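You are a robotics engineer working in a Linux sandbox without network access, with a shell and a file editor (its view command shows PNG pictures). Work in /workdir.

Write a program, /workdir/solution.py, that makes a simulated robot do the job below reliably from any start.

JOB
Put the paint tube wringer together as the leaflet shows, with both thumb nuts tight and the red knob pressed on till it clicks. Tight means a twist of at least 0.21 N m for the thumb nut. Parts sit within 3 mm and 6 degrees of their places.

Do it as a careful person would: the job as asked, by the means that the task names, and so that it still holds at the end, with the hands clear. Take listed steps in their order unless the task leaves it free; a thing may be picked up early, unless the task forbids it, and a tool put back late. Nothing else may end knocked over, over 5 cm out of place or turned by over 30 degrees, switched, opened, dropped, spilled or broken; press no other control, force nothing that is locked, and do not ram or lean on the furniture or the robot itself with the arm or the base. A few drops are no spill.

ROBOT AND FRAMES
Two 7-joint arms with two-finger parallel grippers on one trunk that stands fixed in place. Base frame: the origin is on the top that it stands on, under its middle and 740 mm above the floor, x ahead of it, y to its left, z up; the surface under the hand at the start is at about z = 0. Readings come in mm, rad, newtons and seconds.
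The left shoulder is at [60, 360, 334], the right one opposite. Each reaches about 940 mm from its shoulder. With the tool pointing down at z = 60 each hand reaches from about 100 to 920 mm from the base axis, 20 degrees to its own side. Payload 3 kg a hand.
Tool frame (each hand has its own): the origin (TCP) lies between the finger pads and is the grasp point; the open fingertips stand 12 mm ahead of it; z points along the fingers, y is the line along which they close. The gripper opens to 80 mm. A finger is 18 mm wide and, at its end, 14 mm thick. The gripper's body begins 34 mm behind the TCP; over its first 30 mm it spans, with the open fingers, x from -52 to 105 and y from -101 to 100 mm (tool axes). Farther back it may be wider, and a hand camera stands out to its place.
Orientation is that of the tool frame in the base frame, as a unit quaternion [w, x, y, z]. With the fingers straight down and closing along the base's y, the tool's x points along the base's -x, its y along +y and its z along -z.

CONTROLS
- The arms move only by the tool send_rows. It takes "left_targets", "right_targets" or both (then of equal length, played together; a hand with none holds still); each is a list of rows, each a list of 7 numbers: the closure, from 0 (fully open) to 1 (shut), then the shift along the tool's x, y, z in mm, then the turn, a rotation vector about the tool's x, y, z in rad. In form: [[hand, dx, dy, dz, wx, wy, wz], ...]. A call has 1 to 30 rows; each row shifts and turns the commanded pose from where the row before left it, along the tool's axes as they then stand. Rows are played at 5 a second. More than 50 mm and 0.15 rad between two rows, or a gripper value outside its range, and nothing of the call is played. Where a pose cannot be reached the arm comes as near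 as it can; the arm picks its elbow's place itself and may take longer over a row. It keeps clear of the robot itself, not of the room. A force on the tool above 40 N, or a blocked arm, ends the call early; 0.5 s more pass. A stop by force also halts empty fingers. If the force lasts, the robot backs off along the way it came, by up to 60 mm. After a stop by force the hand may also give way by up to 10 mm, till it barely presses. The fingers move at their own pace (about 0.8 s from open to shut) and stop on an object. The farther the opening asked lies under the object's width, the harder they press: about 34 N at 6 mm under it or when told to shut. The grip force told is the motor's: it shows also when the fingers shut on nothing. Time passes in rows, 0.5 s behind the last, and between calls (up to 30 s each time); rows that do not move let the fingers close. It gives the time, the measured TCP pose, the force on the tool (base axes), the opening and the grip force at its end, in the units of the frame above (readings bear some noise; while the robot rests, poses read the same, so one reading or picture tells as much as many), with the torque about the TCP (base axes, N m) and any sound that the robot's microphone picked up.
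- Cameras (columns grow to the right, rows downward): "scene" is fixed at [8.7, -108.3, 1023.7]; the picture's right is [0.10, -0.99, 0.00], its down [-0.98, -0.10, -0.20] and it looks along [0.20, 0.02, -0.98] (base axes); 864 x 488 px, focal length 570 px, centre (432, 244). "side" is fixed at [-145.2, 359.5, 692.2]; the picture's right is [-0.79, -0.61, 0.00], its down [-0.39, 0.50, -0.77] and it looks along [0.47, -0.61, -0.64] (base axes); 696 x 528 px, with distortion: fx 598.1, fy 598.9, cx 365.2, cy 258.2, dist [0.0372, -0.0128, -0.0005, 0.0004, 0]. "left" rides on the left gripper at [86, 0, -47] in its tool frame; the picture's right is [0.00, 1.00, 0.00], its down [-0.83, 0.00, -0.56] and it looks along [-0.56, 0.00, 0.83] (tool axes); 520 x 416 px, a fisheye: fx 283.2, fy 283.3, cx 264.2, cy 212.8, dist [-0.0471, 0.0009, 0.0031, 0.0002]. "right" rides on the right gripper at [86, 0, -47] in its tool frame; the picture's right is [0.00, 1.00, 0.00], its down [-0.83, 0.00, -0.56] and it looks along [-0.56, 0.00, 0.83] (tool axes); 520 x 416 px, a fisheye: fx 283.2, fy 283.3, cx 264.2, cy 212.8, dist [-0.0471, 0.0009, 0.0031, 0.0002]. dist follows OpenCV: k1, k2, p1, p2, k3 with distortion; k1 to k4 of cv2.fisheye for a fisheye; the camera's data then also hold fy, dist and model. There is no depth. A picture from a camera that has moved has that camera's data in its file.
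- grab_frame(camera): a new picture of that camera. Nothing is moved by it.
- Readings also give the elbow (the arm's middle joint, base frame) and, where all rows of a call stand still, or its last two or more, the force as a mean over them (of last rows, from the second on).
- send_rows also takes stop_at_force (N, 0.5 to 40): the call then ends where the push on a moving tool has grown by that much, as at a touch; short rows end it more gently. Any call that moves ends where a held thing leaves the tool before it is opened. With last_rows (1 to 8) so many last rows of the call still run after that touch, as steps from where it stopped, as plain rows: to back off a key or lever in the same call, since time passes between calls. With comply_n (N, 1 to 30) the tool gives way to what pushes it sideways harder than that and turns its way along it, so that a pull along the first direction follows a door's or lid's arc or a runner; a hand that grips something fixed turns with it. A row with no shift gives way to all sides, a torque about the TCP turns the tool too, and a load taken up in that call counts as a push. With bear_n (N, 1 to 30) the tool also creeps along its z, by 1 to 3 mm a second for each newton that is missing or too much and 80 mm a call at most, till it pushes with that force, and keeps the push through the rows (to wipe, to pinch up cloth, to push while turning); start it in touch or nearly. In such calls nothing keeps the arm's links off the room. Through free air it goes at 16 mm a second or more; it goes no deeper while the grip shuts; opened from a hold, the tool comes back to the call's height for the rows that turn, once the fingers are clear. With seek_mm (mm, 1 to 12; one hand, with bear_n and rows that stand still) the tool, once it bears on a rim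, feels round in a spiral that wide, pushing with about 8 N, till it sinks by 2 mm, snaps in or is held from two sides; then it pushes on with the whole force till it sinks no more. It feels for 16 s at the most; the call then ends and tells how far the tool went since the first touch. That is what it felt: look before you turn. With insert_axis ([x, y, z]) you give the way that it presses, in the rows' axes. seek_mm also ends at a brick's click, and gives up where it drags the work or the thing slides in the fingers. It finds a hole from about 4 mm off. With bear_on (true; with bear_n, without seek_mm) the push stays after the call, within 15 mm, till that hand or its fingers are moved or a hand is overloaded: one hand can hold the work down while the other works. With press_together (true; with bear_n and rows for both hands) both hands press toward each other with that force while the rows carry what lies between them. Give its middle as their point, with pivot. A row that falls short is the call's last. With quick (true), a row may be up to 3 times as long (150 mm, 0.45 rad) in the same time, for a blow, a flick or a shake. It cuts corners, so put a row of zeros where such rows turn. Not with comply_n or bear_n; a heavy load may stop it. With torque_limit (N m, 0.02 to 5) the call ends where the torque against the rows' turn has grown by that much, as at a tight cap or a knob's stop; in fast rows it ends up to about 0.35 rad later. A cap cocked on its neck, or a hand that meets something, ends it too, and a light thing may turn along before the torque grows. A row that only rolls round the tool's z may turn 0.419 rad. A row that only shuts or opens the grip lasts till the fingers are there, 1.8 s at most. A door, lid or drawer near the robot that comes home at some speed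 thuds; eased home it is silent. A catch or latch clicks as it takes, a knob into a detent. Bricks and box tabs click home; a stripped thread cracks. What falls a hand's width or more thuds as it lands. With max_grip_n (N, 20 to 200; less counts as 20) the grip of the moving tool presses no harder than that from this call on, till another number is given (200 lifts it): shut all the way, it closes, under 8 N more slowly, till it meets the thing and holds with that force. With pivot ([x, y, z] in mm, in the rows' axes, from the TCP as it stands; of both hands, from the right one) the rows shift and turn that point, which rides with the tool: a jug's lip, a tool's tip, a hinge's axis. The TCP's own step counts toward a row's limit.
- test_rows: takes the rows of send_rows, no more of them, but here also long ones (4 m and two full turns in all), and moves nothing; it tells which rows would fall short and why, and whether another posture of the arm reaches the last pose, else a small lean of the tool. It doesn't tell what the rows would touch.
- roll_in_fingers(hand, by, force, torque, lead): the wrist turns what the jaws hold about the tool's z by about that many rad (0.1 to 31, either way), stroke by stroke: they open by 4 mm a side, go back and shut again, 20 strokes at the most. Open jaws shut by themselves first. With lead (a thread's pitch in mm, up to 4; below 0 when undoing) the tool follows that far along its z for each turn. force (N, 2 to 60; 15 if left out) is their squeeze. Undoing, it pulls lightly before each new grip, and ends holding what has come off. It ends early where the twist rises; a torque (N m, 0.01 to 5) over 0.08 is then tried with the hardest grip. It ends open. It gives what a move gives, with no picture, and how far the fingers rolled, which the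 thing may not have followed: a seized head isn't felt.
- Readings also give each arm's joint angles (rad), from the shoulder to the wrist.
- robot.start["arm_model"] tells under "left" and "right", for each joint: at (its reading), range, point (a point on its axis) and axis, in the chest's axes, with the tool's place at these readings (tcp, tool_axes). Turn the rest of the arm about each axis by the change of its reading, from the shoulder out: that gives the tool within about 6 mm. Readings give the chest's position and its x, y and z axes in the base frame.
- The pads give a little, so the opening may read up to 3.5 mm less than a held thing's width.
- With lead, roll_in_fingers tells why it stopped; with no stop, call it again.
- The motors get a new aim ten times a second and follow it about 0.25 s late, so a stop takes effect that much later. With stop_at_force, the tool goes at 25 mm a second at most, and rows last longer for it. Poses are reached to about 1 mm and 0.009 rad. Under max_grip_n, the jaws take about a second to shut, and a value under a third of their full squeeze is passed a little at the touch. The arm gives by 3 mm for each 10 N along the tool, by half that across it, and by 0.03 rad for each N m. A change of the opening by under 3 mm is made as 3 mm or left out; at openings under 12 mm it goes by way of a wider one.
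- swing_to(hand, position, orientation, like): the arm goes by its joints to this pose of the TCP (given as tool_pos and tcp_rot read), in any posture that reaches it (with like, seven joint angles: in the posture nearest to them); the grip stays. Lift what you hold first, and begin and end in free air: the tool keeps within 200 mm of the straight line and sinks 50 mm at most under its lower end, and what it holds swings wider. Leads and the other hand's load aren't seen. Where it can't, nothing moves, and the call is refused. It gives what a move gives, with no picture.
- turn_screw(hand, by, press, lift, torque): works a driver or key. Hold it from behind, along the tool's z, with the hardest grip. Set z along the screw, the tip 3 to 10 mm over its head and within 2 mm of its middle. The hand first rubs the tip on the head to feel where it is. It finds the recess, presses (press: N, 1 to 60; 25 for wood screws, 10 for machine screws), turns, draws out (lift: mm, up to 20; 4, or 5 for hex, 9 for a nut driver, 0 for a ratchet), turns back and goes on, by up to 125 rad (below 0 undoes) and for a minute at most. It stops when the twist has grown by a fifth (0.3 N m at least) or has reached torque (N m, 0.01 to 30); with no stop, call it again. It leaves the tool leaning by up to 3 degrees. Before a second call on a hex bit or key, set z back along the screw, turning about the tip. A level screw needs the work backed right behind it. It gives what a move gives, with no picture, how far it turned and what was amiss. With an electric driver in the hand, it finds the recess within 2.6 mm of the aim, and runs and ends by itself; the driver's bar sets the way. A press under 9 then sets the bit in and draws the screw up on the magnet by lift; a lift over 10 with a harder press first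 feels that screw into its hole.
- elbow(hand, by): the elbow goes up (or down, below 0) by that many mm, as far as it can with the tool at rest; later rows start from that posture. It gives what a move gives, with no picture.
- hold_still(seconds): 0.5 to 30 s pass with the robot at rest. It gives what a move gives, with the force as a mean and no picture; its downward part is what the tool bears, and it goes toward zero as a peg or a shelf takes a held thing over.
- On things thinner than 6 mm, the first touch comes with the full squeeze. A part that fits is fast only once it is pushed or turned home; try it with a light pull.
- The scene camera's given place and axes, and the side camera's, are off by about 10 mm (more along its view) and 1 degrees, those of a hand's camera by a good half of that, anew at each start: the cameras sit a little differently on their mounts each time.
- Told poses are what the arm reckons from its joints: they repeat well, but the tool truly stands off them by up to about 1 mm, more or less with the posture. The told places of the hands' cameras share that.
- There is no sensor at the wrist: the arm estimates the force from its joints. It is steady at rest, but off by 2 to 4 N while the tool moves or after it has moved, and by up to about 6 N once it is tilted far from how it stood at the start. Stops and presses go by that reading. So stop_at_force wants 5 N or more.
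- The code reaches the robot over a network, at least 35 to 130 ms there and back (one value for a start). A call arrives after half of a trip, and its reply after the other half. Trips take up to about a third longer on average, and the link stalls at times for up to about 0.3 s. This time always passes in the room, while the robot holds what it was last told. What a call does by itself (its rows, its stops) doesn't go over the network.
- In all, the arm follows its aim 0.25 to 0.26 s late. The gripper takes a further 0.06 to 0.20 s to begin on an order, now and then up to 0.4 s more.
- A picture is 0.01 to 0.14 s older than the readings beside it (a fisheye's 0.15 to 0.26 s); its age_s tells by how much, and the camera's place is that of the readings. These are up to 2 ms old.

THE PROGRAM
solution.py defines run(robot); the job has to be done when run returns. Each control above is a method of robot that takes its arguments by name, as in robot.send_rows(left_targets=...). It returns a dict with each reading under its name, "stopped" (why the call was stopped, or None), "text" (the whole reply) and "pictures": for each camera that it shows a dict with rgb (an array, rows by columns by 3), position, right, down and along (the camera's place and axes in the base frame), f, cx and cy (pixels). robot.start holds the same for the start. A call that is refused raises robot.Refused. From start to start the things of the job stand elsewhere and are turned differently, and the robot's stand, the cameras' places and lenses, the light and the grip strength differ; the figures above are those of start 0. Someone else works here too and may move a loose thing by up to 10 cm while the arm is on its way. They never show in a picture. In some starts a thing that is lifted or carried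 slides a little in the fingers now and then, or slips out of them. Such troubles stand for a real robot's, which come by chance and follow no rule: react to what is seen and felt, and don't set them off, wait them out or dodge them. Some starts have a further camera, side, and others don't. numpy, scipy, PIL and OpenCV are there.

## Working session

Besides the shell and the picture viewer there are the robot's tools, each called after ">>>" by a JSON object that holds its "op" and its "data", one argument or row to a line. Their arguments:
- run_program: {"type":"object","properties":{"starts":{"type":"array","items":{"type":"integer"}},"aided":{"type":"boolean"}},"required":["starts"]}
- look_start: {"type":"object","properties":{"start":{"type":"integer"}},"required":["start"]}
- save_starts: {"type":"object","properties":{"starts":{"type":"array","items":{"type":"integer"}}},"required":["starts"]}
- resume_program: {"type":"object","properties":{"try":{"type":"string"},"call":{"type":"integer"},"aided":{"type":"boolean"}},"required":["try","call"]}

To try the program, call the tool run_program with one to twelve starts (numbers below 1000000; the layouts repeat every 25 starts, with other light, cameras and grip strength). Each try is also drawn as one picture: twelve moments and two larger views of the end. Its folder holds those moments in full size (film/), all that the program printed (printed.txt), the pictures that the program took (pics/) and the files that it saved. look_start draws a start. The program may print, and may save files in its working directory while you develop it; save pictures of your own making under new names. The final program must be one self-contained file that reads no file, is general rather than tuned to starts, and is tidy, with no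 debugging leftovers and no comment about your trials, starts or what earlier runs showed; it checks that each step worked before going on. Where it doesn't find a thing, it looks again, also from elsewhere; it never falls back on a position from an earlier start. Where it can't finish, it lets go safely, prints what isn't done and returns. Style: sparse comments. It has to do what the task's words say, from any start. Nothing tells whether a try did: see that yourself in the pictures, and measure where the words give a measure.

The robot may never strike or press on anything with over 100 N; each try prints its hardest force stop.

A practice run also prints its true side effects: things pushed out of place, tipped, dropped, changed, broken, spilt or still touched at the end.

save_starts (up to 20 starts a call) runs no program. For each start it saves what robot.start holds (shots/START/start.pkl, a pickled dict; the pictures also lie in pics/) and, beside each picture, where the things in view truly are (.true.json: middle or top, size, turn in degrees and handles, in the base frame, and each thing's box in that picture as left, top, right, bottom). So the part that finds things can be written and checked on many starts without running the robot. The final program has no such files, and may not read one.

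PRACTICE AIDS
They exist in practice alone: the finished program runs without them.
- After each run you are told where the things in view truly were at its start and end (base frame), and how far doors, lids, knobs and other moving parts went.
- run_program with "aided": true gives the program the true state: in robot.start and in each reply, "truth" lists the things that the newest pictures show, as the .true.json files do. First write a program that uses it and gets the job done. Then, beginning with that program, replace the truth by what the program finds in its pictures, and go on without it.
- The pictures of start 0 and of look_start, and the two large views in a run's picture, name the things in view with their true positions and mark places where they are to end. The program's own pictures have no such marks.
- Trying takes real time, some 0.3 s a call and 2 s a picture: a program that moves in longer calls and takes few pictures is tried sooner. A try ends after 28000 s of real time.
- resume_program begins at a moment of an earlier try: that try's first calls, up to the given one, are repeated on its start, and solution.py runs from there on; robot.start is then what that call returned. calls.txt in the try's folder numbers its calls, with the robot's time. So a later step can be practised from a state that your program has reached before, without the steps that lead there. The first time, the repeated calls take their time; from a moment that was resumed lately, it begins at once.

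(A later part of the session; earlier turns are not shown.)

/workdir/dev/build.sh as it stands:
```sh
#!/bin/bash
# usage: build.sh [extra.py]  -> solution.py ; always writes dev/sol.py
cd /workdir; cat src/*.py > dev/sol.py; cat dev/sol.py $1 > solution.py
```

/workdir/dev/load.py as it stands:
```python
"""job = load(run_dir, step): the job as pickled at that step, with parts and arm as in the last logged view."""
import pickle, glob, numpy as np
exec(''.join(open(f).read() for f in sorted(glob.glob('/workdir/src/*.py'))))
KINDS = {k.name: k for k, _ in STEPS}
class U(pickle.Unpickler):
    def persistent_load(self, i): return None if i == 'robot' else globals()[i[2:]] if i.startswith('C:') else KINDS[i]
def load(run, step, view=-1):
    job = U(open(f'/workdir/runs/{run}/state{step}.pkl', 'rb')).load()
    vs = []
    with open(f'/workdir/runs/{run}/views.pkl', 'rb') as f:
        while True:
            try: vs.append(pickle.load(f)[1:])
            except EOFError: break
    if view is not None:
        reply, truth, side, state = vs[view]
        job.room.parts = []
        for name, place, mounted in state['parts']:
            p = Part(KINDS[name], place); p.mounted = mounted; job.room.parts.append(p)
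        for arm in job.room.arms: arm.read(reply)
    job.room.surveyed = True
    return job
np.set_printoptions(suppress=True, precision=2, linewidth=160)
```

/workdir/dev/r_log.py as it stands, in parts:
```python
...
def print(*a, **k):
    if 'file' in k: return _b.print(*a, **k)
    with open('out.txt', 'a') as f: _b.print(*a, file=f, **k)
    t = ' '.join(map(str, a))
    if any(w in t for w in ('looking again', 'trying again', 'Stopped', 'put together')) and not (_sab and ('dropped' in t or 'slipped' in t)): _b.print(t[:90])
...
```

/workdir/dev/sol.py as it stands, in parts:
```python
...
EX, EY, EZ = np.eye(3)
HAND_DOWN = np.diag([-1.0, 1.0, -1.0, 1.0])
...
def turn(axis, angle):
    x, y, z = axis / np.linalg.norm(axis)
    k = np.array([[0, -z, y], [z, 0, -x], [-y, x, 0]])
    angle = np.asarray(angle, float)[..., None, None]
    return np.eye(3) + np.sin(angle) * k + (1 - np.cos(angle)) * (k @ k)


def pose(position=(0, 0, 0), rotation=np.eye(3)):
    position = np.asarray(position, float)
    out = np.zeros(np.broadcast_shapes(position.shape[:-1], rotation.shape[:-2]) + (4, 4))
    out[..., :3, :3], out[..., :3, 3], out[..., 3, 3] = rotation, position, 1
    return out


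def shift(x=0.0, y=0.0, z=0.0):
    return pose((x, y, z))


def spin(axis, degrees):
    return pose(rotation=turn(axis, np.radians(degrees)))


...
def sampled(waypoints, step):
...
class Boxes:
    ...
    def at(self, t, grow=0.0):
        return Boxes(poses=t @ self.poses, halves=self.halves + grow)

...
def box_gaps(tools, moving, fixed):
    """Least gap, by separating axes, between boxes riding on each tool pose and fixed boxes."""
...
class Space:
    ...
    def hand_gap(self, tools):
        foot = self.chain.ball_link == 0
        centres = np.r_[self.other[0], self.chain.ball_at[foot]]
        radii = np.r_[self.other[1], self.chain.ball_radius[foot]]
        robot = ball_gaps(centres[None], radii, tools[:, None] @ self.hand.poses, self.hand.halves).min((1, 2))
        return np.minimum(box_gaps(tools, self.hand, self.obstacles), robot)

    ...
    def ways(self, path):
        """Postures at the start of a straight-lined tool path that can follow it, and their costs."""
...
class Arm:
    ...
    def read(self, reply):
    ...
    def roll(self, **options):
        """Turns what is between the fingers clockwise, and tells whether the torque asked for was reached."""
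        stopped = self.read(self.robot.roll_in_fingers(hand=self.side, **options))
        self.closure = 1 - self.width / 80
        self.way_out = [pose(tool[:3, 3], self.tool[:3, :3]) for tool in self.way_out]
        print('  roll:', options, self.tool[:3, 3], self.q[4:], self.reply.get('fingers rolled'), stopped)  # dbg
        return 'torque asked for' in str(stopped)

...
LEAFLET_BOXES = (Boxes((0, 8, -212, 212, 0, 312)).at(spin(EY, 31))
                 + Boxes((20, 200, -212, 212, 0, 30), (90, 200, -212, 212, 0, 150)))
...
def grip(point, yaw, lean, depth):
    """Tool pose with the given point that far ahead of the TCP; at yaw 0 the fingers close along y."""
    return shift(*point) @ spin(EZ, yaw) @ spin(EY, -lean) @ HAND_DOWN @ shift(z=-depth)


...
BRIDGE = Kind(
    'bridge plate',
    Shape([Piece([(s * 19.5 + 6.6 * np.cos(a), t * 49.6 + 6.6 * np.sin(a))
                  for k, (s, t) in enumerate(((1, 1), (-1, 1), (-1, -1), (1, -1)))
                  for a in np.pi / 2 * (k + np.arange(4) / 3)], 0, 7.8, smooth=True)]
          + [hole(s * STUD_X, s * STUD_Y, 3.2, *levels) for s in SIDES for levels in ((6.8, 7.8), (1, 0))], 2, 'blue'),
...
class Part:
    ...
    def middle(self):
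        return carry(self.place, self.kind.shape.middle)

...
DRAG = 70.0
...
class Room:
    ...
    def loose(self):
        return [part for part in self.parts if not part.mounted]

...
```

```bash
cd /workdir; cat > /tmp/t2.py <<'EOF'
exec(open('/workdir/dev/load.py').read())
import time
job = load('061_start6021', 4); room = job.room
part = [p for p in room.loose() if p.kind is BRIDGE][0]
top = np.r_[part.middle[:2], 8]
space = room.space(job.right, 0, part)
for a in (80,280,300):
  way = turn(EZ, np.radians(a)) @ EX
  for lead in (-4, 20, 40):
    res=[]
    for yaw, lean in product(range(0, 360, 15), (0, 8,-8,15, -15, 30, -30)):
        tool=grip(top + lead * way, yaw, lean, 12)
        path=[shift(z=35) @ tool, tool, pose(DRAG * way) @ tool]
        g=space.hand_gap(sampled(path,18)).min()
        if g>1: res.append((yaw,lean,round(g,1),len(space.ways(path)[0])))
    print(a,lead,[(y,l,float(g),n) for y,l,g,n in res][:12], len(res))
EOF
python3 /tmp/t2.py
```

```text
80 -4 [] 0
80 20 [] 0
80 40 [] 0
280 -4 [] 0
280 20 [] 0
280 40 [] 0
300 -4 [] 0
300 20 [] 0
300 40 [] 0
```

```bash
cd /workdir; cat > /tmp/t3.py <<'EOF'
exec(open('/workdir/dev/load.py').read())
job = load('061_start6021', 4); room = job.room
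part = [p for p in room.loose() if p.kind is BRIDGE][0]
top = np.r_[part.middle[:2], 8]
space = room.space(job.right, 0, part)
way = turn(EZ, np.radians(280)) @ EX
for yaw,lean in ((0,0),(180,0),(0,8),(0,-8),(180,8),(180,-8),(180,15),(0,-15)):
    tool=grip(top + 20 * way, yaw, lean, 12)
    path=sampled([shift(z=35) @ tool, tool, pose(DRAG * way) @ tool],18)
    print(yaw,lean,space.hand_gap(path).round(1), 'leaflet', box_gaps(path, space.hand, LEAFLET_BOXES.at(room.leaflet)).round(1))
print([ (p.kind.name, p.middle.round()) for p in room.loose()])
EOF
python3 /tmp/t3.py
```

```text
0 0 [ -5.4 -14.  -19.6 -20.8  -3.6  11.   11. ] leaflet [38.3 34.8 31.1 28.2 28.1 27.4 25. ]
180 0 [  7.1   0.2  -0.6  -2.9  -5.3  -7.6 -10. ] leaflet [ 16.8   8.1  -0.6  -2.9  -5.3  -7.6 -10. ]
0 8 [-17.6 -19.6 -19.6 -17.3  -3.6   4.1   9.7] leaflet [30.7 46.2 37.5 35.2 32.8 30.5 34.4]
0 -8 [  9.3   1.6 -15.8 -14.8  -3.5   9.7   9.7] leaflet [31.3 31.6 21.1 20.3 19.6 17.3 14.9]
180 8 [  0.4  -8.3 -17.  -19.3 -18.8 -16.4 -14.1] leaflet [  0.4  -8.3 -17.  -19.3 -18.8 -16.4 -14.1]
180 -8 [ -0.7  -9.4 -11.8  -8.8   3.1   7.8   5.4] leaflet [30.7 23.5 14.8 12.5 10.1  7.8  5.4]
180 15 [-12.8 -21.5 -12.9 -10.5  -8.2 -10.  -12.4] leaflet [-12.8 -21.5 -12.9 -10.5  -8.2 -10.  -12.4]
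0 -15 [21.2 10.1 -7.4 -7.4  0.1  8.7  6.6] leaflet [31.3 24.6 15.9 13.4 11.3  8.9  6.6]
[('red knob', array([ 306., -227.,   27.])), ('tube guide', array([ 341., -578.,    8.])), ('thumb nut', array([ 251., -121.,    8.])), ('thumb nut', array([  39., -604.,    7.])), ('bridge plate', array([ 335., -418.,    3.]))]
```

```bash
cd /workdir; cat > /tmp/t4.py <<'EOF'
exec(open('/workdir/dev/load.py').read())
import time
job = load('061_start6021', 4); room = job.room
part = [p for p in room.loose() if p.kind is BRIDGE][0]
top = np.r_[part.middle[:2], 8]
space = room.space(job.right, 0, part)
r=np.random.default_rng(0)
for a in (80,90,270,280,300):
  way = turn(EZ, np.radians(a)) @ EX
  for lead in (-4,40):
    n=3000; yaw=r.uniform(0,360,n); lean=r.uniform(-35,35,n); roll=r.uniform(-25,25,n)*(r.random(n)<.6)
    tools=shift(*(top+lead*way))@spin(EZ,yaw)@spin(EY,-lean)@spin(EX,roll)@HAND_DOWN@shift(z=-12)
    t=time.time()
    g=space.hand_gap(tools); k=np.flatnonzero(g>1)
    out=[]
    for d in (35,70):
        if len(k):
            gg=np.min([space.hand_gap(pose(f*d*way)@tools[k]) for f in (0,.33,.66,1)],0)
            b=k[gg.argmax()]; out.append((d,(gg>1).sum(),gg.max().round(1),yaw[b].round(),lean[b].round(),roll[b].round(), len(space.ways([shift(z=35)@tools[b],tools[b],pose(d*way)@tools[b]])[0])))
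    print(a,lead,len(k),np.array(out).tolist(),round(time.time()-t,1))
EOF
python3 /tmp/t4.py
```

```text
80 -4 77 [[35.0, 9.0, 3.1, 10.0, -22.0, -9.0, 54.0], [70.0, 0.0, -2.1, 3.0, -23.0, -0.0, 0.0]] 0.7
80 40 35 [[35.0, 0.0, -2.0, 201.0, -7.0, -0.0, 60.0], [70.0, 0.0, -3.1, 171.0, -6.0, -15.0, 88.0]] 0.6
90 -4 75 [[35.0, 20.0, 4.6, 15.0, -26.0, -11.0, 52.0], [70.0, 2.0, 1.6, 3.0, -29.0, 7.0, 0.0]] 0.6
90 40 47 [[35.0, 0.0, 0.7, 357.0, -29.0, 25.0, 0.0], [70.0, 0.0, 0.2, 350.0, -29.0, -0.0, 0.0]] 0.6
270 -4 74 [[35.0, 26.0, 5.6, 1.0, -27.0, -0.0, 0.0], [70.0, 25.0, 5.6, 1.0, -27.0, -0.0, 0.0]] 0.6
270 40 87 [[35.0, 63.0, 8.1, 21.0, -12.0, 2.0, 62.0], [70.0, 53.0, 5.6, 359.0, -28.0, 6.0, 0.0]] 0.6
280 -4 73 [[35.0, 10.0, 3.1, 8.0, -24.0, 0.0, 52.0], [70.0, 0.0, 0.4, 355.0, -22.0, -0.0, 49.0]] 0.6
280 40 78 [[35.0, 35.0, 9.7, 25.0, -8.0, 0.0, 78.0], [70.0, 24.0, 7.9, 23.0, -6.0, 0.0, 74.0]] 0.6
300 -4 76 [[35.0, 0.0, -1.7, 335.0, -14.0, -0.0, 60.0], [70.0, 0.0, -9.4, 345.0, -14.0, 0.0, 55.0]] 0.6
300 40 49 [[35.0, 5.0, 3.2, 18.0, 5.0, 0.0, 87.0], [70.0, 0.0, -3.5, 16.0, 6.0, -0.0, 70.0]] 0.6
```

```bash
cd /workdir && ls && ls src dev && wc -l src/*.py && cat dev/final.sh && cat dev/res.sh && cat /tmp/t4.py
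```

```text
dev
out
pics
runs
shots
solution.py
src
start0
dev:
__pycache__
b1.py
b2.py
build.sh
c1.py
c2.py
c3.py
c4.py
c5.py
c6.py
cal.py
cam.py
e1.py
e2.py
e3.py
e4.pkl
e4.py
e5.py
e6.py
e7.py
e8.py
f1.py
f2.py
final.sh
fit0.py
fr.py
frame5.pkl
g1.py
j_job_old.py
k1.py
k2.py
k3.py
k4.py
kin0.py
l.py
lay.py
list.py
load.py
m1.py
m2.py
n1.py
n2.py
n3.py
n4.py
o1.txt
o2.txt
p1.py
p10.py
p11.py
p12.py
p13.py
p14.py
p15.py
p2.py
p3.py
p4.py
p5.py
p6.py
p7.py
p8.py
p9.py
r_d.py
r_e.py
r_log.py
r_m.py
r_p.py
r_probe.py
r_s.py
r_survey.py
r_t.py
raw.py
res.sh
ro.py
ro2.py
s.py
sabotage.off
sc.py
self.pkl
sol.py
st.py
sum.py
t1.py
v0.py
v1.py
v10.py
v2.py
v3.py
v4.py
v5.py
v6.py
v7.py
v8.py
v9.py
vv.py
w1.py
w2.py
w3.py
w4.py
x0.py
z.py
z2.py
zz.py

src:
a_math.py
b_kin.py
c_room.py
d_arm.py
e_shapes.py
f_kinds.py
g_view.py
g_wfind.py
h_plan.py
i_survey.py
j_job.py
   101 src/a_math.py
   136 src/b_kin.py
   202 src/c_room.py
   124 src/d_arm.py
   140 src/e_shapes.py
   163 src/f_kinds.py
   169 src/g_view.py
   128 src/g_wfind.py
   244 src/h_plan.py
   258 src/i_survey.py
   467 src/j_job.py
  2132 total
#!/bin/bash
cd /workdir; dev/build.sh; cat src/*.py | grep -v '# dbg' > solution.py
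#!/bin/bash
# res.sh TRY STEP CALL | res.sh (fresh)
cd /workdir; if [ -n "$1" ]; then echo "$1 $2 $3" > dev/resume.txt; else rm -f dev/resume.txt; fi; dev/build.sh dev/r_log.py
exec(open('/workdir/dev/load.py').read())
import time
job = load('061_start6021', 4); room = job.room
part = [p for p in room.loose() if p.kind is BRIDGE][0]
top = np.r_[part.middle[:2], 8]
space = room.space(job.right, 0, part)
r=np.random.default_rng(0)
for a in (80,90,270,280,300):
  way = turn(EZ, np.radians(a)) @ EX
  for lead in (-4,40):
    n=3000; yaw=r.uniform(0,360,n); lean=r.uniform(-35,35,n); roll=r.uniform(-25,25,n)*(r.random(n)<.6)
    tools=shift(*(top+lead*way))@spin(EZ,yaw)@spin(EY,-lean)@spin(EX,roll)@HAND_DOWN@shift(z=-12)
    t=time.time()
    g=space.hand_gap(tools); k=np.flatnonzero(g>1)
    out=[]
    for d in (35,70):
        if len(k):
            gg=np.min([space.hand_gap(pose(f*d*way)@tools[k]) for f in (0,.33,.66,1)],0)
            b=k[gg.argmax()]; out.append((d,(gg>1).sum(),gg.max().round(1),yaw[b].round(),lean[b].round(),roll[b].round(), len(space.ways([shift(z=35)@tools[b],tools[b],pose(d*way)@tools[b]])[0])))
    print(a,lead,len(k),np.array(out).tolist(),round(time.time()-t,1))
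```

```bash
cd /workdir && cat src/h_plan.py
```

```text
# ---------------------------------------------------------------- planning

DRAG = 70.0


class Move:
    """A straight-lined tool path from its far end (path[0]) inward, with what it is meant for.
    Once found feasible it has postures in which to begin it."""

    def __init__(self, cost, path, near=None, **purpose):
        self.cost, self.path, self.near, self.postures = cost, path, near, None
        self.__dict__.update(purpose)


def cheapest(moves):
    return sorted(moves, key=lambda move: move.cost)


class Room:
    def __init__(self, arms):
        self.arms = arms
        self.parts, self.clutter = [], Boxes()
        self.surveyed = False
        self.frame = self.leaflet = self.cradle = self.chock = None
        self.span = (-80.0, 740.0, min(-760.0, arms[0].tool[1, 3] - 140), 200.0)

    def other(self, arm):
        return next(other for other in self.arms if other is not arm)

    def field(self):
        return np.add(self.span, (30, -30, 15, 0))

    def loose(self):
        return [part for part in self.parts if not part.mounted]

    def ledges(self):
        """Raised places on which a fallen part can come to lie: (height, middle)."""
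        base = carry(self.frame, FRAME_SHAPE.middle)[:2]
        return ([(8.4, base)] + [(TOP + 8, base) for part in self.parts if part.kind is BRIDGE and part.mounted]
                + [(6, cradle[:2, 3]) for cradle in [self.cradle] if cradle is not None])

    def fixtures(self):
        boxes = MAST_BOXES + FOOT_BOXES.at(pose(self.arms[0].chain.foot)) + FOOT_BOXES.at(pose(self.arms[1].chain.foot))
        return boxes if self.leaflet is None else boxes + LEAFLET_BOXES.at(self.leaflet)

    def things(self, without=None, frame=True, holders=True):
        """Boxes round all that stands on the table."""
        boxes = self.fixtures()
        for place, fixture, wanted in ((self.frame, FRAME_BOXES, frame), (self.cradle, CRADLE_BOXES, holders),
                                       (self.chock, CHOCK_BOXES, holders)):
            if wanted and place is not None:
                boxes += fixture.at(place)
        for part in self.parts:
            if part is not without and all(part is not arm.held for arm in self.arms):
                boxes += part.kind.boxes.at(part.place, 0 if part.mounted else 0.5)
        return boxes

    def screens(self, part):
        """What may hide a loose part from view, leaving out the holders for those that come in one."""
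        return self.things(part, holders=part.kind not in IN_HOLDERS)

    def obstacles(self, without=None):
        """The things, the table, and all that has not been looked at."""
        _, far, right, left = self.span
        boxes = self.things(without) + Boxes(
            (-900, 1500, -2000, 1500, -100, -3), (-900, -200, -2000, 1500, 0, 1500),
            (far, 1500, -2000, 1500, 0, 1500), (-900, 1500, -2000, right, 0, 1500),
            (150, far, left, 1500, 0, 50), (380, far, left, 1500, 0, 270))
        if self.leaflet is None:
            boxes += Boxes((500, far, right, left, 0, 270), (380, 500, right, left, 0, 200))
        if not self.surveyed:
            boxes += Boxes((0, 500, right, left, 0, 115 if self.frame is None else 55))
        return boxes

    def space(self, arm, opening=None, without=None):
        hand = HAND_BODY + finger_boxes(arm.width if opening is None else opening)
        if arm.held and opening is None:
            hand += arm.held.kind.boxes.at(arm.in_hand)
        return Space(arm, self.other(arm), self.obstacles(without), hand)

    def free_spots(self, part):
        """Open places on the table, on the way from the part to the frame: (cost, place)."""
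        back, far, right, left = self.span
        xs, ys = np.arange(max(back + 100, 100), far - 100, 25), np.arange(right + 120, left - 60, 25)
        points = np.array(list(product(xs, ys, [0])))
        things = self.things(part) + self.clutter
        room = ball_gaps(points[None], part.kind.shape.radius, things.poses, things.halves)[0].min(1)
        high = ball_gaps(points[None] + (0, 0, 110), 50, things.poses, things.halves)[0].min(1)
        reach = np.min([np.linalg.norm(points - arm.chain.foot, axis=1) for arm in self.arms], 0)
        costs = (sum(np.linalg.norm(points - place[:3, 3], axis=1) for place in (part.place, self.frame)) / 250
                 + np.maximum(50 - room, 0) / 10 + np.maximum(70 - high, 0) / 20 + np.maximum(290 - reach, 0) / 30)
        costs[room < 15] = np.inf
        spots = []
        while len(spots) < 6 and np.isfinite(costs.min()):
            spots.append((costs.min(), pose(points[costs.argmin()])))
            costs[np.linalg.norm(points - points[costs.argmin()], axis=1) < 100] = np.inf
        return spots


def feasible(space, moves, count=1, least=1.0):
    """The cheapest few of the moves that the hand has room for and the arm can follow."""
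    moves = [move for move, gap in zip(moves, space.hand_gap(np.array([move.path[-1] for move in moves])))
             if gap > least] if moves else []
    if not moves:
        return []
    poses = [sampled(move.path, 18) for move in moves]
    poses = [np.r_[line, [stand_off(line[-1], line[-2:][0]) @ line[-1]]] for line in poses]
    ends = np.cumsum([len(line) for line in poses])
    for move, gaps in zip(moves, np.split(space.hand_gap(np.concatenate(poses)), ends[:-1])):
        move.cost += squeeze(gaps.min()) if gaps.min() > least else np.inf
    found, refused = [], []
    for move in cheapest(moves):
        if not np.isfinite(move.cost) or len(found) >= count and move.cost > found[count - 1].cost - 1.5:
            break
        goal = move.path[-1]
        if any(np.abs(goal - tool)[:3, :3].max() < 0.08 and apart(goal, tool)[0] < 10 for tool in refused):
            continue
        q, costs = space.ways(move.path)
        if move.near is not None:
            costs = costs + 0.4 * np.linalg.norm(q - move.near, axis=1)
        if len(q):
            move.cost, move.postures = move.cost + costs.min(), q[np.argsort(costs)]
            found = cheapest(found + [move])
        else:
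            refused.append(goal)
    return found


def seat_moves(room, arm, part, seat, hold, width, least=1.0):
    kind = part.kind
    moves = [Move(cost + extra, [room.frame @ seat @ out @ twist @ hold for out in entry], arm.q if arm.held else None)
             for cost, twist in kind.seat_turns for extra, entry in kind.entries]
    return feasible(room.space(arm, width + 6, part), moves, 3 if arm.held else 1, least)


def seat_grips(room, arm, part, seat):
    """The grips of one width with which this arm can mount the part: (cost, hold, width, posture at the seat)."""
    found = []
    for cost, hold, width in part.kind.grips:
        if not found or width == found[0][2]:
            found += [(cost + move.cost, hold, width, move.postures[0])
                      for move in seat_moves(room, arm, part, seat, hold, width, 1.8)[:1]]
    return found


def pick_move(cost, place, hold, near, lift, **purpose):
    return Move(cost, [pose(lift) @ place @ hold, place @ hold], near, place=place, hold=hold, lift=lift, **purpose)


def direct_picks(room, arm, part, place, grips):
    """Ways to take the part from a place with a grip that also serves to mount it."""
    found = []
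    for play, penalty in ((6, 0), (3, 2)):
        if grips and not found:
            opening = grips[0][2] + 2 * play
            moves = [pick_move(cost + extra + penalty, place @ twist, hold, near, part.lift,
                               arm=arm, part=part, width=width, opening=opening, rest=None)
                     for cost, hold, width, near in grips for extra, twist in part.kind.pick_turns]
            clear = table_gap(np.array([move.path[-1] for move in moves]), opening) > 1
            found = feasible(room.space(arm, opening, part), [move for move, good in zip(moves, clear) if good], 2)
    return found


def set_downs(kind, rest, holds, tilts):
    """Tool poses that leave the part on the table, that many degrees about the grip short of its rest."""
    tools = rest @ holds @ spin(EY, tilts)
    lowest = ((tools @ inverse(holds))[:, 2] @ np.c_[kind.shape.corners, np.ones(len(kind.shape.corners))].T).min(1)
    return pose(np.outer(0.5 - lowest, EZ)) @ tools


def put_moves(room, arm, part, rest, hold, width, near):
    tilts = np.array([0, 4, -4, 8, -8, 12, -12, 16, -16])
    downs = set_downs(part.kind, rest, np.array([hold] * len(tilts)), tilts)
    k = np.argmax(table_gap(downs, width + 10) > 1)
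    moves = [Move(cost, [shift(z=height) @ spot @ spin(EZ, yaw) @ downs[k] for height in (45, 0)], near,
                  place=spot @ spin(EZ, yaw) @ rest)
             for cost, spot in room.free_spots(part) for yaw in range(0, 360, 30)]
    return feasible(room.space(arm, width + 10, part), moves, 12)


def pinch_picks(room, arm, part, rest, pinch, opening, random, count=5000):
    """Draws random holds on a pair of faces, and betters the most promising ones step by step."""
    kind, space = part.kind, room.space(arm, opening, part)
    turning = kind.stage(part.place) > kind.stage(rest)
    drawn = random.integers(len(kind.pick_turns), size=count)
    extras, twists = (np.array(column)[drawn] for column in zip(*kind.pick_turns))
    tilts = random.choice([0, 0, 4, -4, 8, -8, 12, -12], count) * turning
    slants = random.choice([0, 0, 0.5, 1], count) * (part.middle[2] < 20)
    places, extras = part.place @ twists, extras + np.abs(tilts) / 4 + 2 * slants

    def rate(holds, k):
        holds, costs, skews = pinch.rate(holds, kind.shape.middle)
        tools, skews = places[k] @ holds, np.degrees(rotate(places[k, :3, :3], skews))
        lifts = LIFT * (EZ - slants[k, None] * (EZ + tools[:, :3, 2]))
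        costs += (extras[k] + 8 * (1 + tools[:, 2, 2])
                  + (1 + 2 * turning) * (np.abs(skews[:, 2]) / 8 + (skews[:, :2] ** 2).sum(1) / 30))
        gaps = np.minimum(table_gap(tools, opening), table_gap(set_downs(kind, rest, holds, tilts[k]), opening))
        hopeful = (gaps > -8) & (costs < 45)
        gaps[hopeful] = np.min([gaps[hopeful], 4 * box_gaps(holds[hopeful], space.hand, kind.boxes) - 3] + [
            space.hand_gap(pose(part_way * lifts[hopeful]) @ tools[hopeful]) for part_way in (0, 0.3, 0.8)], 0)
        marks = costs + squeeze(gaps) + 5 * (gaps < 1.5) + 100 * ~hopeful
        return holds, lifts, np.where(gaps > 1, costs, np.inf), marks

    holds, _, _, marks = rate(pinch.holds(random, count), np.arange(count))
    k = np.argsort(marks + random.uniform(0, 30, count))[:120]
    holds = holds[k]
    for size in 0.8 ** np.arange(10):
        steps = random.normal(size=(4, len(k), 6)) * size * [3, 0, 3, 0.06, 0.15, 0.2]
        steps *= random.random(steps.shape) < 0.6
        steps[0] = 0
        tried = rate(np.concatenate([holds @ nudge(step) for step in steps]), np.tile(k, 4))
        best = tried[3].reshape(4, -1).argmin(0) * len(k) + np.arange(len(k))
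        holds, lifts, costs, _ = (column[best] for column in tried)
    moves = [pick_move(cost, place, hold, None, lift, arm=arm, part=part, width=pinch.width, opening=opening, rest=rest)
             for cost, place, hold, lift in zip(costs, places[k], holds, lifts) if cost < 45]
    return feasible(space, moves, 2)


def shift_picks(room, arm, part, rest, random):
    """Ways to take the part so that it can be put down elsewhere, in the given rest."""
    found = []
    for (play, penalty), pinch in product(((6, 0), (2.5, 3), (10, 3)), part.kind.pinches):
        if all(move.cost > 7 + penalty + pinch.cost for move in found):
            for move in pinch_picks(room, arm, part, rest, pinch, pinch.width + 2 * play, random):
                move.cost += penalty
                found.append(move)
    return cheapest(found)


def drag_moves(room, arm, part):
    """Ways to draw a part out into the open with the shut fingertips on its top."""
    kind, things, moves = part.kind, room.obstacles(part).without_near(part.middle * [1, 1, 0] - 10 * EZ, 1), []
    top = np.r_[part.middle[:2], carry(part.place, kind.shape.corners)[:, 2].max()]
    for way in turn(EZ, np.radians(np.arange(0, 360, 20))) @ EX:
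        gaps = box_gaps(pose(np.outer(np.linspace(0, DRAG, 6), way)) @ part.place, kind.boxes, things)
        headroom = min(things.distances(top + DRAG * way + 50 * EZ).min(), 120)
        if gaps.min() > min(gaps[0], 0) - 1:
            for yaw, lean in product(range(0, 360, 30), (0, 15, -15, 30, -30)):
                tool = grip(top - 4 * way, yaw, lean, 12)
                moves.append(Move((FAR - gaps[1:].mean()) / 3 + (120 - headroom) / 5 + abs(lean) / 15,
                                  [shift(z=35) @ tool, tool, pose(DRAG * way) @ tool], arm.q, arm=arm, part=part))
    return feasible(room.space(arm, 0, part), moves, 3)
```

```bash
cd /workdir && cat src/j_job.py
```

```text
# ---------------------------------------------------------------- the job

PITCH, THREAD = 1.0, 8.7
RUN_DOWN_TORQUE = 0.25
NIP_TORQUES = (0.42, 0.33, 0.27)


def plane_along(point, normal, direction):
    """Axes at a point with z along the normal and y as near as can be to the direction."""
    x = np.cross(direction, normal)
    x /= np.linalg.norm(x)
    return pose(point, np.array([x, np.cross(normal, x), normal]).T)


def squared(in_hand):
    """The closing fingers turn a part till its nearest axis lies along their way."""
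    axis = in_hand[:3, np.abs(in_hand[1, :3]).argmax()]
    return nudge(np.r_[0, 0, 0, np.cross(axis, EY) * np.sign(axis[1])]) @ in_hand


def short_of(arm, target, way):
    return (target - arm.tool)[:3, 3] @ way


class Job(Scout):
    def __init__(self, robot):
        super().__init__(robot)
        self.grips = {}

    def shifts_of(self, parts, room):
        """Ways to take any of the parts, to put it down more handily and nearer to the right way up."""
        picks = []
        for turning, (arm, toll), part in product((True, False), ((self.right, 11), (self.left, 13)), parts):
            stage, rest = part.kind.lie(part.place)
            toll += 10 * (stage + part.shifts) + 14 * (not turning)
            if (turning or stage) and all(move.cost > toll + 4 for move in picks):
                self.park(room.other(arm))
                if turning:
                    rest = next(better for lower, better in part.kind.rests if lower == max(stage - 1, 0))
                for move in shift_picks(room, arm, part, rest, self.random):
                    move.cost += toll
                    picks.append(move)
        return cheapest(picks)

    def hemmed_in(self):
        """Ways to take a part from beside the frame that would be hard to get at once the wringer has grown."""
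        room, kinds = self.room, [kind for kind, _ in STEPS]
        for part in room.loose():
            turn_at = kinds.index(part.kind)
            if turn_at and not part.cleared and np.linalg.norm((part.place - room.frame)[:2, 3]) < 170:
                later, done = copy.copy(room), STEPS[:turn_at + (kinds.count(part.kind) > 1)]
                later.parts = ([Part(kind, room.frame @ seat) for kind, seat in done]
                               + [other for other in room.parts if kinds.index(other.kind) >= turn_at])
                cost = min((move.cost for move in self.shifts_of([part], later)), default=np.inf)
                picks = self.shifts_of([part], room) if cost > 19 else []
                print('hemmed', part.kind.name, round(cost, 1), picks and round(picks[0].cost, 1))  # dbg
                if picks and picks[0].cost < cost - 2:
                    return picks
                part.cleared = True
        return []

    def choose(self, kind, seat):
        """The best ways to take a part of this kind straight to its seat, or else to shift it or another."""
        room = self.room
        parts = [part for part in room.loose() if part.kind is kind]
        self.grips, picks = {}, self.hemmed_in() if room.parts == room.loose() else []
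        if picks:
            return picks
        for arm, toll in ((self.right, 0), (self.left, 3)):
            self.park(room.other(arm))
            self.grips[arm] = [(cost + toll, *rest) for cost, *rest in seat_grips(room, arm, parts[0], seat)]
            for part in parts:
                picks += direct_picks(room, arm, part, part.place, self.grips[arm])
            if picks and cheapest(picks)[0].cost < 11 + 10 * min(part.shifts for part in parts):
                return cheapest(picks)
        if any(self.grips.values()):
            picks += self.shifts_of(parts, room)
            if not picks:
                self.draw_out(parts[0])
        if not picks:
            self.grips = {}
            points = [part.middle for part in parts] + [room.frame[:3, 3]]
            picks = self.shifts_of([other for other in room.loose() if other not in parts and not other.shifts
                                    and np.linalg.norm(other.middle - points, axis=1).min() < 130], room)
        if not picks:
            raise Failed(f'no hand can get at the {kind.name}')
        return cheapest(picks)

    def draw_out(self, part):
        """Draws a part that cannot be gripped where it lies out into the open, if there is a way."""
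        for arm in self.room.arms:
            self.park(self.room.other(arm))
            moves = drag_moves(self.room, arm, part)
            if moves:
                arm.open_to(0)
                above, touch, end = self.travel(arm, moves).path
                arm.way_out.append(above)
                arm.move(shift(z=-min(14, part.middle[2] + 2)) @ touch, speed=25, stop_at_force=6)
                print('  drag from', (arm.tool - touch)[:3, 3].round(1), (end - touch)[:3, 3].round(), arm.force)  # dbg
                arm.move(pose((end - touch)[:3, 3]) @ arm.tool, speed=25, bear_n=8, stop_at_force=15)
                print('  drag to', (arm.tool - end)[:3, 3].round(1), arm.force, arm.reply['stopped'])  # dbg
                arm.way_out[-1] = shift(z=45) @ arm.tool
                self.lose(part, (part.middle + end[:3, 3]) / 2)
                raise Failed(f'the {part.kind.name} had to be drawn into the open')

    def hover(self, picks):
        """Goes over a part and looks at it again. Returns the move, or None if that has to be planned anew."""
        room, arm = self.room, picks[0].arm
        self.park(room.other(arm))
        if not arm.calibrated:
            self.calibrate(arm)
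        arm.open_to(picks[0].opening)
        move = self.travel(arm, [move for move in picks if move.arm is arm and move.opening == picks[0].opening])
        part, kind, blockers = move.part, move.part.kind, room.screens(move.part)
        self.focus, yaw = part.middle, heading(arm.tool)
        print(kind.name, arm.side, 'direct' if move.rest is None else 'shift', round(move.cost, 1), 'at', arm.reply['clock'])  # dbg
        for aside in (None, 0, 120):
            view = self.look(arm) if aside is None else self.view_of(arm, part.middle, yaw + aside, 100, blockers)
            if view.shows(kind.shape, move.place, blockers):
                place, score = locate(kind.shape, move.place, [view], blockers, square(10), 12)
                print(f'  above: {score:.2f}', step_of(inverse(move.place) @ place).round(2))  # dbg
                moved = max(apart(place, move.place)) > 3.5
                if score > (CERTAIN if moved else LIKELY):
                    break
        else:
            room.parts.remove(part)
            raise Failed(f'the {kind.name} is not where it was')
        self.note(part, place)
        if moved:
            return None
        move.view = view
        return move if aside is None else self.travel(arm, [move])

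    def take(self, move):
        arm, part, kind = move.arm, move.part, move.part.kind
        place, blockers = part.place, self.room.screens(part)
        arm.settle_at(pose(move.lift) @ place @ move.hold, 100, 0.6)
        arm.feel_to(place @ move.hold)
        view = self.look(arm)
        if view.shows(kind.shape, place, blockers):
            place, _ = fit(kind.shape, place, [move.view, view], blockers, (2, 2, 1.5, 0.3, 0.3, 2), 6)
            place, edges = fit(kind.shape, place, [view], blockers, (0.5, 0.5, 0.5, 0.3, 0.3, 1), 3)
            print(f'  down: {edges:.2f}', step_of(inverse(part.place) @ place).round(2))  # dbg
            if edges < 0.55 and likeness(kind.shape, place, [view], blockers)[1][0] < 0.25:
                raise Failed(f'the {kind.name} is not between the fingers')
            if apart(arm.tool, place @ move.hold)[0] > 0.5:
                arm.move(place @ move.hold, speed=25, stop_at_force=8)
        arm.in_hand = arm.as_taken = squared(inverse(arm.tool) @ place)
        arm.open_to(0)
        arm.play(arm.still(2))
        if not max(move.width - 5, 1) < arm.width < (move.width + 3 if move.rest is None else move.opening - 1):
            raise Failed(f'the fingers did not close well on the {kind.name}')
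        arm.held, arm.held_width = part, arm.width

    def lift(self, arm):
        part, way_out = arm.held, list(arm.way_out)
        arm.back_out()
        self.check_grip(arm)
        if arm.reply['stopped']:
            self.let_go(arm, 6)
            arm.way_out = way_out
            self.lose(part, part.middle)
            raise Failed(f'the {part.kind.name} does not come free')

    def check_grip(self, arm):
        part = arm.held
        if arm.width < arm.held_width - min(4, arm.held_width / 2):
            arm.held = None
            self.lose(part, arm.tool[:3, 3])
            raise Failed(f'the {part.kind.name} slipped out of the fingers')

    def lose(self, part, near):
        self.room.parts.remove(part)
        self.tumbled.add(part.kind)
        self.focus, self.dismissed = near, []

    def inspect_load(self, arm, view):
        """Finds how the held part sits in the fingers, where it may have slid or turned."""
        self.check_grip(arm)
        kind, tool, blockers = arm.held.kind, view.tool, self.room.things()
        if not view.shows(kind.shape, tool @ arm.in_hand, blockers):
            return
        pivot = plane_along(carry(tool, (0, 0, 5)), tool[:3, 1], -EZ)
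        # From so close, bright parts mirror their surroundings, and only edges count.
        shape = kind.shape.colourless()
        place, score = judge(shape, tool @ arm.in_hand, [view], blockers, (0.7, 1, 1, 0.6, 0.6, 1), 3, pivot)
        for span, angle, gain in (((-2, 2, -2, 12), 14, 0.05), ((-6, 6, -6, 14), 40, 0.15)):
            slid, better = locate(shape, tool @ arm.as_taken, [view], blockers, span, angle,
                                  (0.7, 4, 1.2, 0.8, 0.8, angle / 3), pivot)
            print(f'  in hand: {score:.2f}/{better:.2f}', end='')  # dbg
            if better > score + gain:
                place, score = slid, better
            if score > 0.78:
                break
        if score < 0.6:
            raise Failed(f'the {kind.name} has moved in the fingers')
        arm.in_hand = inverse(tool) @ place
        print('', (arm.in_hand[:3, 3] - arm.as_taken[:3, 3]).round(1), np.degrees(rotvec(arm.in_hand[:3, :3] @ arm.as_taken[:3, :3].T)).round(1), end='')  # dbg

    def align(self, arm, seat):
        """Places the held part and the frame from one picture, and returns the frame's place."""
        room, view = self.room, self.look(arm)
        self.inspect_load(arm, view)
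        blockers = room.things(frame=False) + arm.held.kind.boxes.at(arm.tool @ arm.in_hand, 1.5)
        spread = 1.5, 1.5, 1.5, 0.2, 0.2, 0.4
        frame, share = fit(FRAME_SHAPE, room.frame, [view], blockers, spread, 4, room.frame @ seat)
        print(f'  frame: {share:.2f}', step_of(inverse(room.frame) @ frame)[:3].round(1))  # dbg
        return frame if share > 0.3 else room.frame

    def let_go(self, arm, play):
        arm.open_to(min(arm.width + 1 + play, 80))
        arm.play(arm.still(2))
        arm.held = None

    def put_down(self, arm, rest, choosy):
        room, part, kind = self.room, arm.held, arm.held.kind
        moves = put_moves(room, arm, part, rest, inverse(arm.in_hand), arm.width, arm.q)
        if choosy and kind.stage(rest) == 0:
            for move in moves[:12]:
                move.cost += min((pick.cost for each, grips in self.grips.items()
                                  for pick in direct_picks(room, each, part, move.place, grips)), default=30)
            moves = cheapest(moves[:12])
        move = self.travel(arm, moves)
        place = move.path[-1] @ arm.in_hand
        with contextlib.suppress(Failed):
            self.inspect_load(arm, self.look(arm))
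        if not arm.held:
            raise Failed(f'the {kind.name} slipped out of the fingers')
        arm.way_out.append(arm.tool)
        down = place @ inverse(arm.in_hand)
        if not arm.move(shift(z=40) @ down, shift(z=6) @ down, speed=50, stop_at_force=6):
            arm.move(shift(z=-2) @ down, speed=10, stop_at_force=6)
        print('  put down', (arm.tool @ arm.in_hand - place)[:3, 3].round(1), move.place[:3, 3].round())  # dbg
        if choosy and (arm.tool @ arm.in_hand - place)[2, 3] > 4:
            room.clutter += kind.boxes.at(move.place, 15)
            raise Failed(f'something lies under the {kind.name}')
        self.let_go(arm, 8)
        arm.back_out()
        turned = kind.stage(part.place) > 0
        part.place, part.lift, part.shifts, part.cleared = move.place, LIFT * EZ, part.shifts + 1, True
        view, blockers, score = self.look(arm), room.things(part), 1
        if view.shows(kind.shape, part.place, blockers):
            part.place, score = locate(kind.shape, move.place, [view], blockers, square(10), 45)
            print(f'  lies: {score:.2f}', step_of(inverse(move.place) @ part.place).round(2))  # dbg
        if turned or score < CERTAIN:
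            self.lose(part, move.place[:3, 3])
            raise Failed(f'the {kind.name} may not lie as it was put down')

    def present(self, arm, seat):
        """Brings the held part up to its seat. Returns where the tool has to go from there, and which way."""
        room, hold = self.room, inverse(arm.in_hand)
        choices = (seat_moves(room, arm, arm.held, seat, spin(hold[:3, 1], tilt) @ hold, arm.width + 1, 0)
                   for tilt in (0, 1.5, -1.5, 3, -3))
        move = self.travel(arm, next(filter(None, choices), []))
        *approach, release = [inverse(room.frame) @ tool @ arm.in_hand for tool in move.path]
        frame = self.align(arm, seat)
        for place in approach[1:]:
            arm.feel_to(frame @ place @ inverse(arm.in_hand))
        frame = self.align(arm, seat)
        arm.settle_at(frame @ approach[-1] @ inverse(arm.in_hand), 20, 0.3)
        arm.way_out.append(arm.tool)
        way = frame[:3, :3] @ (release - approach[-1])[:3, 3]
        return frame @ release @ inverse(arm.in_hand), way / np.linalg.norm(way)

    def engage(self, arm, seat):
        """Gets the held part into its seat, or a nut on to its stud. Returns the tool's pose there, and the way."""
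        part = arm.held
        to_go = (self.room.frame @ seat - part.place)[:3, 3]
        if part.kind is NUT and np.linalg.norm(to_go[:2]) < 3 and abs(to_go[2]) < THREAD:
            return pose(to_go * EZ) @ arm.tool, -EZ
        self.lift(arm)
        part.place = self.room.frame @ seat
        push = {NUT: self.start_nut, KNOB: self.press_on}.get(part.kind, self.slide_in)
        for tries_left in (2, 1, 0):
            try:
                target, way = self.present(arm, seat)
                push(arm, target, way)
                return target, way
            except Failed as trouble:
                if not (tries_left and arm.held):
                    raise
                print(f'{trouble}; trying again')
                self.check_grip(arm)
                arm.back_out()
                arm.move(shift(z=25) @ arm.tool, speed=50, stop_at_force=15)
                self.inspect_load(arm, self.look(arm))

    def mount(self, arm, seat):
        part = arm.held
        target, way = self.engage(arm, seat)
        part.place = self.room.frame @ seat
        if part.kind is NUT:
            self.tighten(arm, target, way)
        else:
            self.let_go(arm, 6)
        arm.back_out()
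        # The nut's twist and the knob's click have already told that they are home.
        if part.kind not in (NUT, KNOB) and not self.is_seated(arm, part, LIKELY):
            raise Failed(f'the {part.kind.name} does not sit in its place')
        part.mounted = True

    def slide_in(self, arm, target, way):
        # A part that is let go above its seat meets nothing that it could be pressed against.
        beyond = 0 if apart(target @ arm.in_hand, arm.held.place)[0] > 3 else 2
        for _ in range(4):
            before = short_of(arm, target, way)
            arm.move(pose((before + beyond) * way) @ arm.tool, speed=15, stop_at_force=14)
            print('  in:', bool(arm.reply['stopped']), (arm.tool - target)[:3, 3].round(1), arm.force)  # dbg
            self.check_grip(arm)
            if short_of(arm, target, way) > max(1.5, before - 1):
                arm.press(way, 12, 3)
                print('  seek:', (arm.tool - target)[:3, 3].round(1), tail(arm))  # dbg
            if short_of(arm, target, way) < 1.5:
                return
        if short_of(arm, target, way) > 4:
            raise Failed(f'the {arm.held.kind.name} does not go in')

    def start_nut(self, arm, target, way):
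        arm.move(target, speed=15, stop_at_force=6)
        print('  touch:', (arm.tool - target)[:3, 3].round(1), arm.force)  # dbg
        if short_of(arm, target, way) > THREAD:
            arm.press(way, 8, 3)
            print('  seek:', (arm.tool - target)[:3, 3].round(1), tail(arm))  # dbg
        self.check_grip(arm)
        if not 2 < short_of(arm, target, way) < THREAD:
            raise Failed('the thumb nut does not go on its stud')

    def tighten(self, arm, target, way):
        """Runs the nut down and nips it up as hard as the fingers' grip allows."""
        part, arm.held, to_go = arm.held, None, short_of(arm, target, way)
        home, axis = arm.tool[:3, 3] + to_go * way, arm.tool[:3, 2]

        def centre(height):
            # The hand creeps over the strokes, and the wrist ends them against its limits.
            unwind = spin(EZ, 0 if reached else -70)
            arm.open_to(arm.held_width + 16)
            arm.move(plane_along(home - height * way, axis, arm.tool[:3, 1]) @ unwind, speed=50, stop_at_force=8)

        for _ in range(10):
            reached = arm.roll(by=31, lead=PITCH, torque=RUN_DOWN_TORQUE)
            to_go -= PITCH * arm.reply['fingers rolled'] / (2 * np.pi)
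            if to_go < (2.5 if reached else -2):
                centre(0.5)
                if any(arm.roll(by=1.2, force=60, torque=torque) for torque in NIP_TORQUES):
                    return
            centre(3.5)
        self.lose(part, part.middle)
        raise Failed('the thumb nut does not get tight')

    def press_on(self, arm, target, way):
        arm.clicked = False
        arm.move(target, speed=15, stop_at_force=8)
        print('  touch:', (arm.tool - target)[:3, 3].round(1), arm.force)  # dbg
        for _ in range(3):
            arm.press(way, 30, 3)
            print('  press:', (arm.tool - target)[:3, 3].round(1), arm.force, arm.clicked, tail(arm))  # dbg
            if arm.clicked:
                return
            self.check_grip(arm)
        raise Failed('the red knob does not click')

    def is_seated(self, arm, part, least):
        """Looks for a part in its seat. If it is not home, it is noted where it is seen, or else as lost."""
        room, kind, seated = self.room, part.kind, part.place
        outer, *_, before, last = (room.frame[:3, :3] @ out[:3, 3] for out in kind.entries[0][1])
        blockers, pivot = room.things(part), plane_along(part.middle, room.frame[:3, 0], before - last)
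        views, place, score, part.lift = [self.look(arm)], seated, 0, outer
        for yaws in ((), (0, 130, -130)):
            views = [view for view in views + self.views_of(arm, part.middle, yaws, 110, room.things(part, frame=False))
                     if view.shows(kind.shape, seated, blockers)]
            if views:
                place, score = locate(kind.shape, seated, views, blockers, (-1, 1, -2, 22), 10,
                                      (1, 6, 0.7, 1, 2, 4), pivot)
            distance, angle = apart(place, seated)
            print(f'  seated: {score:.2f}', len(views), (place - seated)[:3, 3].round(1), round(angle, 1))  # dbg
            if score > least and distance < 2.8 and angle < 5:
                return True
        part.place, self.focus = place, part.middle
        if score < SURE or (place - seated)[:3, 3] @ pivot[:3, 1] < -3:
            self.lose(part, part.middle)
        return False

    def fell_in(self, kind, seat):
        """Tells whether a part that slipped out over its seat has gone home by itself."""
        part = Part(kind, self.room.frame @ seat)
        near = np.linalg.norm((part.middle - self.focus)[:2]) < 70
        if not (near and kind in self.tumbled and kind in self.missing()):
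            return False
        self.room.parts.append(part)
        part.mounted = self.is_seated(self.right, part, SURE) and kind not in (NUT, KNOB)
        return part.mounted

    def empty_hands(self):
        self.pause()
        for arm in self.room.arms:
            part = arm.held
            with contextlib.suppress(Failed):
                if part:
                    self.check_grip(arm)
                    arm.back_out()
                    upward = (arm.tool @ arm.in_hand)[2, :3]
                    _, rest = max(part.kind.rests, key=lambda entry: entry[1][2, :3] @ upward)
                    self.put_down(arm, rest, False)
            if arm.held:
                arm.way_out.append(arm.tool)
                arm.move(shift(z=-arm.tool[2, 3]) @ arm.tool, speed=50, stop_at_force=6)
                self.lose(part, arm.tool[:3, 3])
            if arm.closure == 1:
                self.let_go(arm, 6)
            arm.back_out()

    def recover(self, kind, seat):
        """Gets the hands empty and clear and takes stock anew. Tells whether the step turns out to be done."""
        self.empty_hands()
        self.park(self.left)
        self.room.surveyed, focus = False, self.focus
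        done = self.fell_in(kind, seat)
        views = self.views_of(self.right, focus * [1, 1, 0], (0, 110, -110), 190)
        self.refresh(views)
        self.search(views)
        return done

    def step(self, kind, seat):
        troubled, searches_left = False, 3
        for _ in range(20):
            try:
                if troubled and self.recover(kind, seat):
                    return
                troubled = False
                if all(part.kind is not kind for part in self.room.loose()):
                    if not searches_left:
                        raise Stuck(f'the {kind.name} was not found')
                    searches_left -= 1
                    self.tumbled.add(kind)
                    raise Failed(f'no {kind.name} is in sight')
                move = self.hover(self.choose(kind, seat))
                if move is None:
                    continue
                self.take(move)
                if move.rest is None:
                    return self.mount(move.arm, seat)
                self.lift(move.arm)
                self.put_down(move.arm, move.rest, True)
            except (Failed, self.robot.Refused) as trouble:
                print(f'{trouble}; looking again')
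                troubled = True
        raise Stuck(f'the {kind.name} could not be mounted')


def tail(arm):  # dbg
    return arm.reply['text'].split('chest axes')[-1].split('\n', 1)[-1].replace('\n', ' | ')[:300]  # dbg
  # dbg
  # dbg
def run(robot):
    job, steps = Job(robot), list(STEPS)
    try:
        job.survey()
        while steps:
            job.step(*steps[0])
            steps.pop(0)
        print('The wringer is put together.')
    except Exception as trouble:
        print(f'Stopped, since {trouble}. Not done:', ', '.join(kind.name for kind, _ in steps))
    with contextlib.suppress(Failed, robot.Refused):
        job.empty_hands()
        job.park(job.left)
        job.park(job.right)
```

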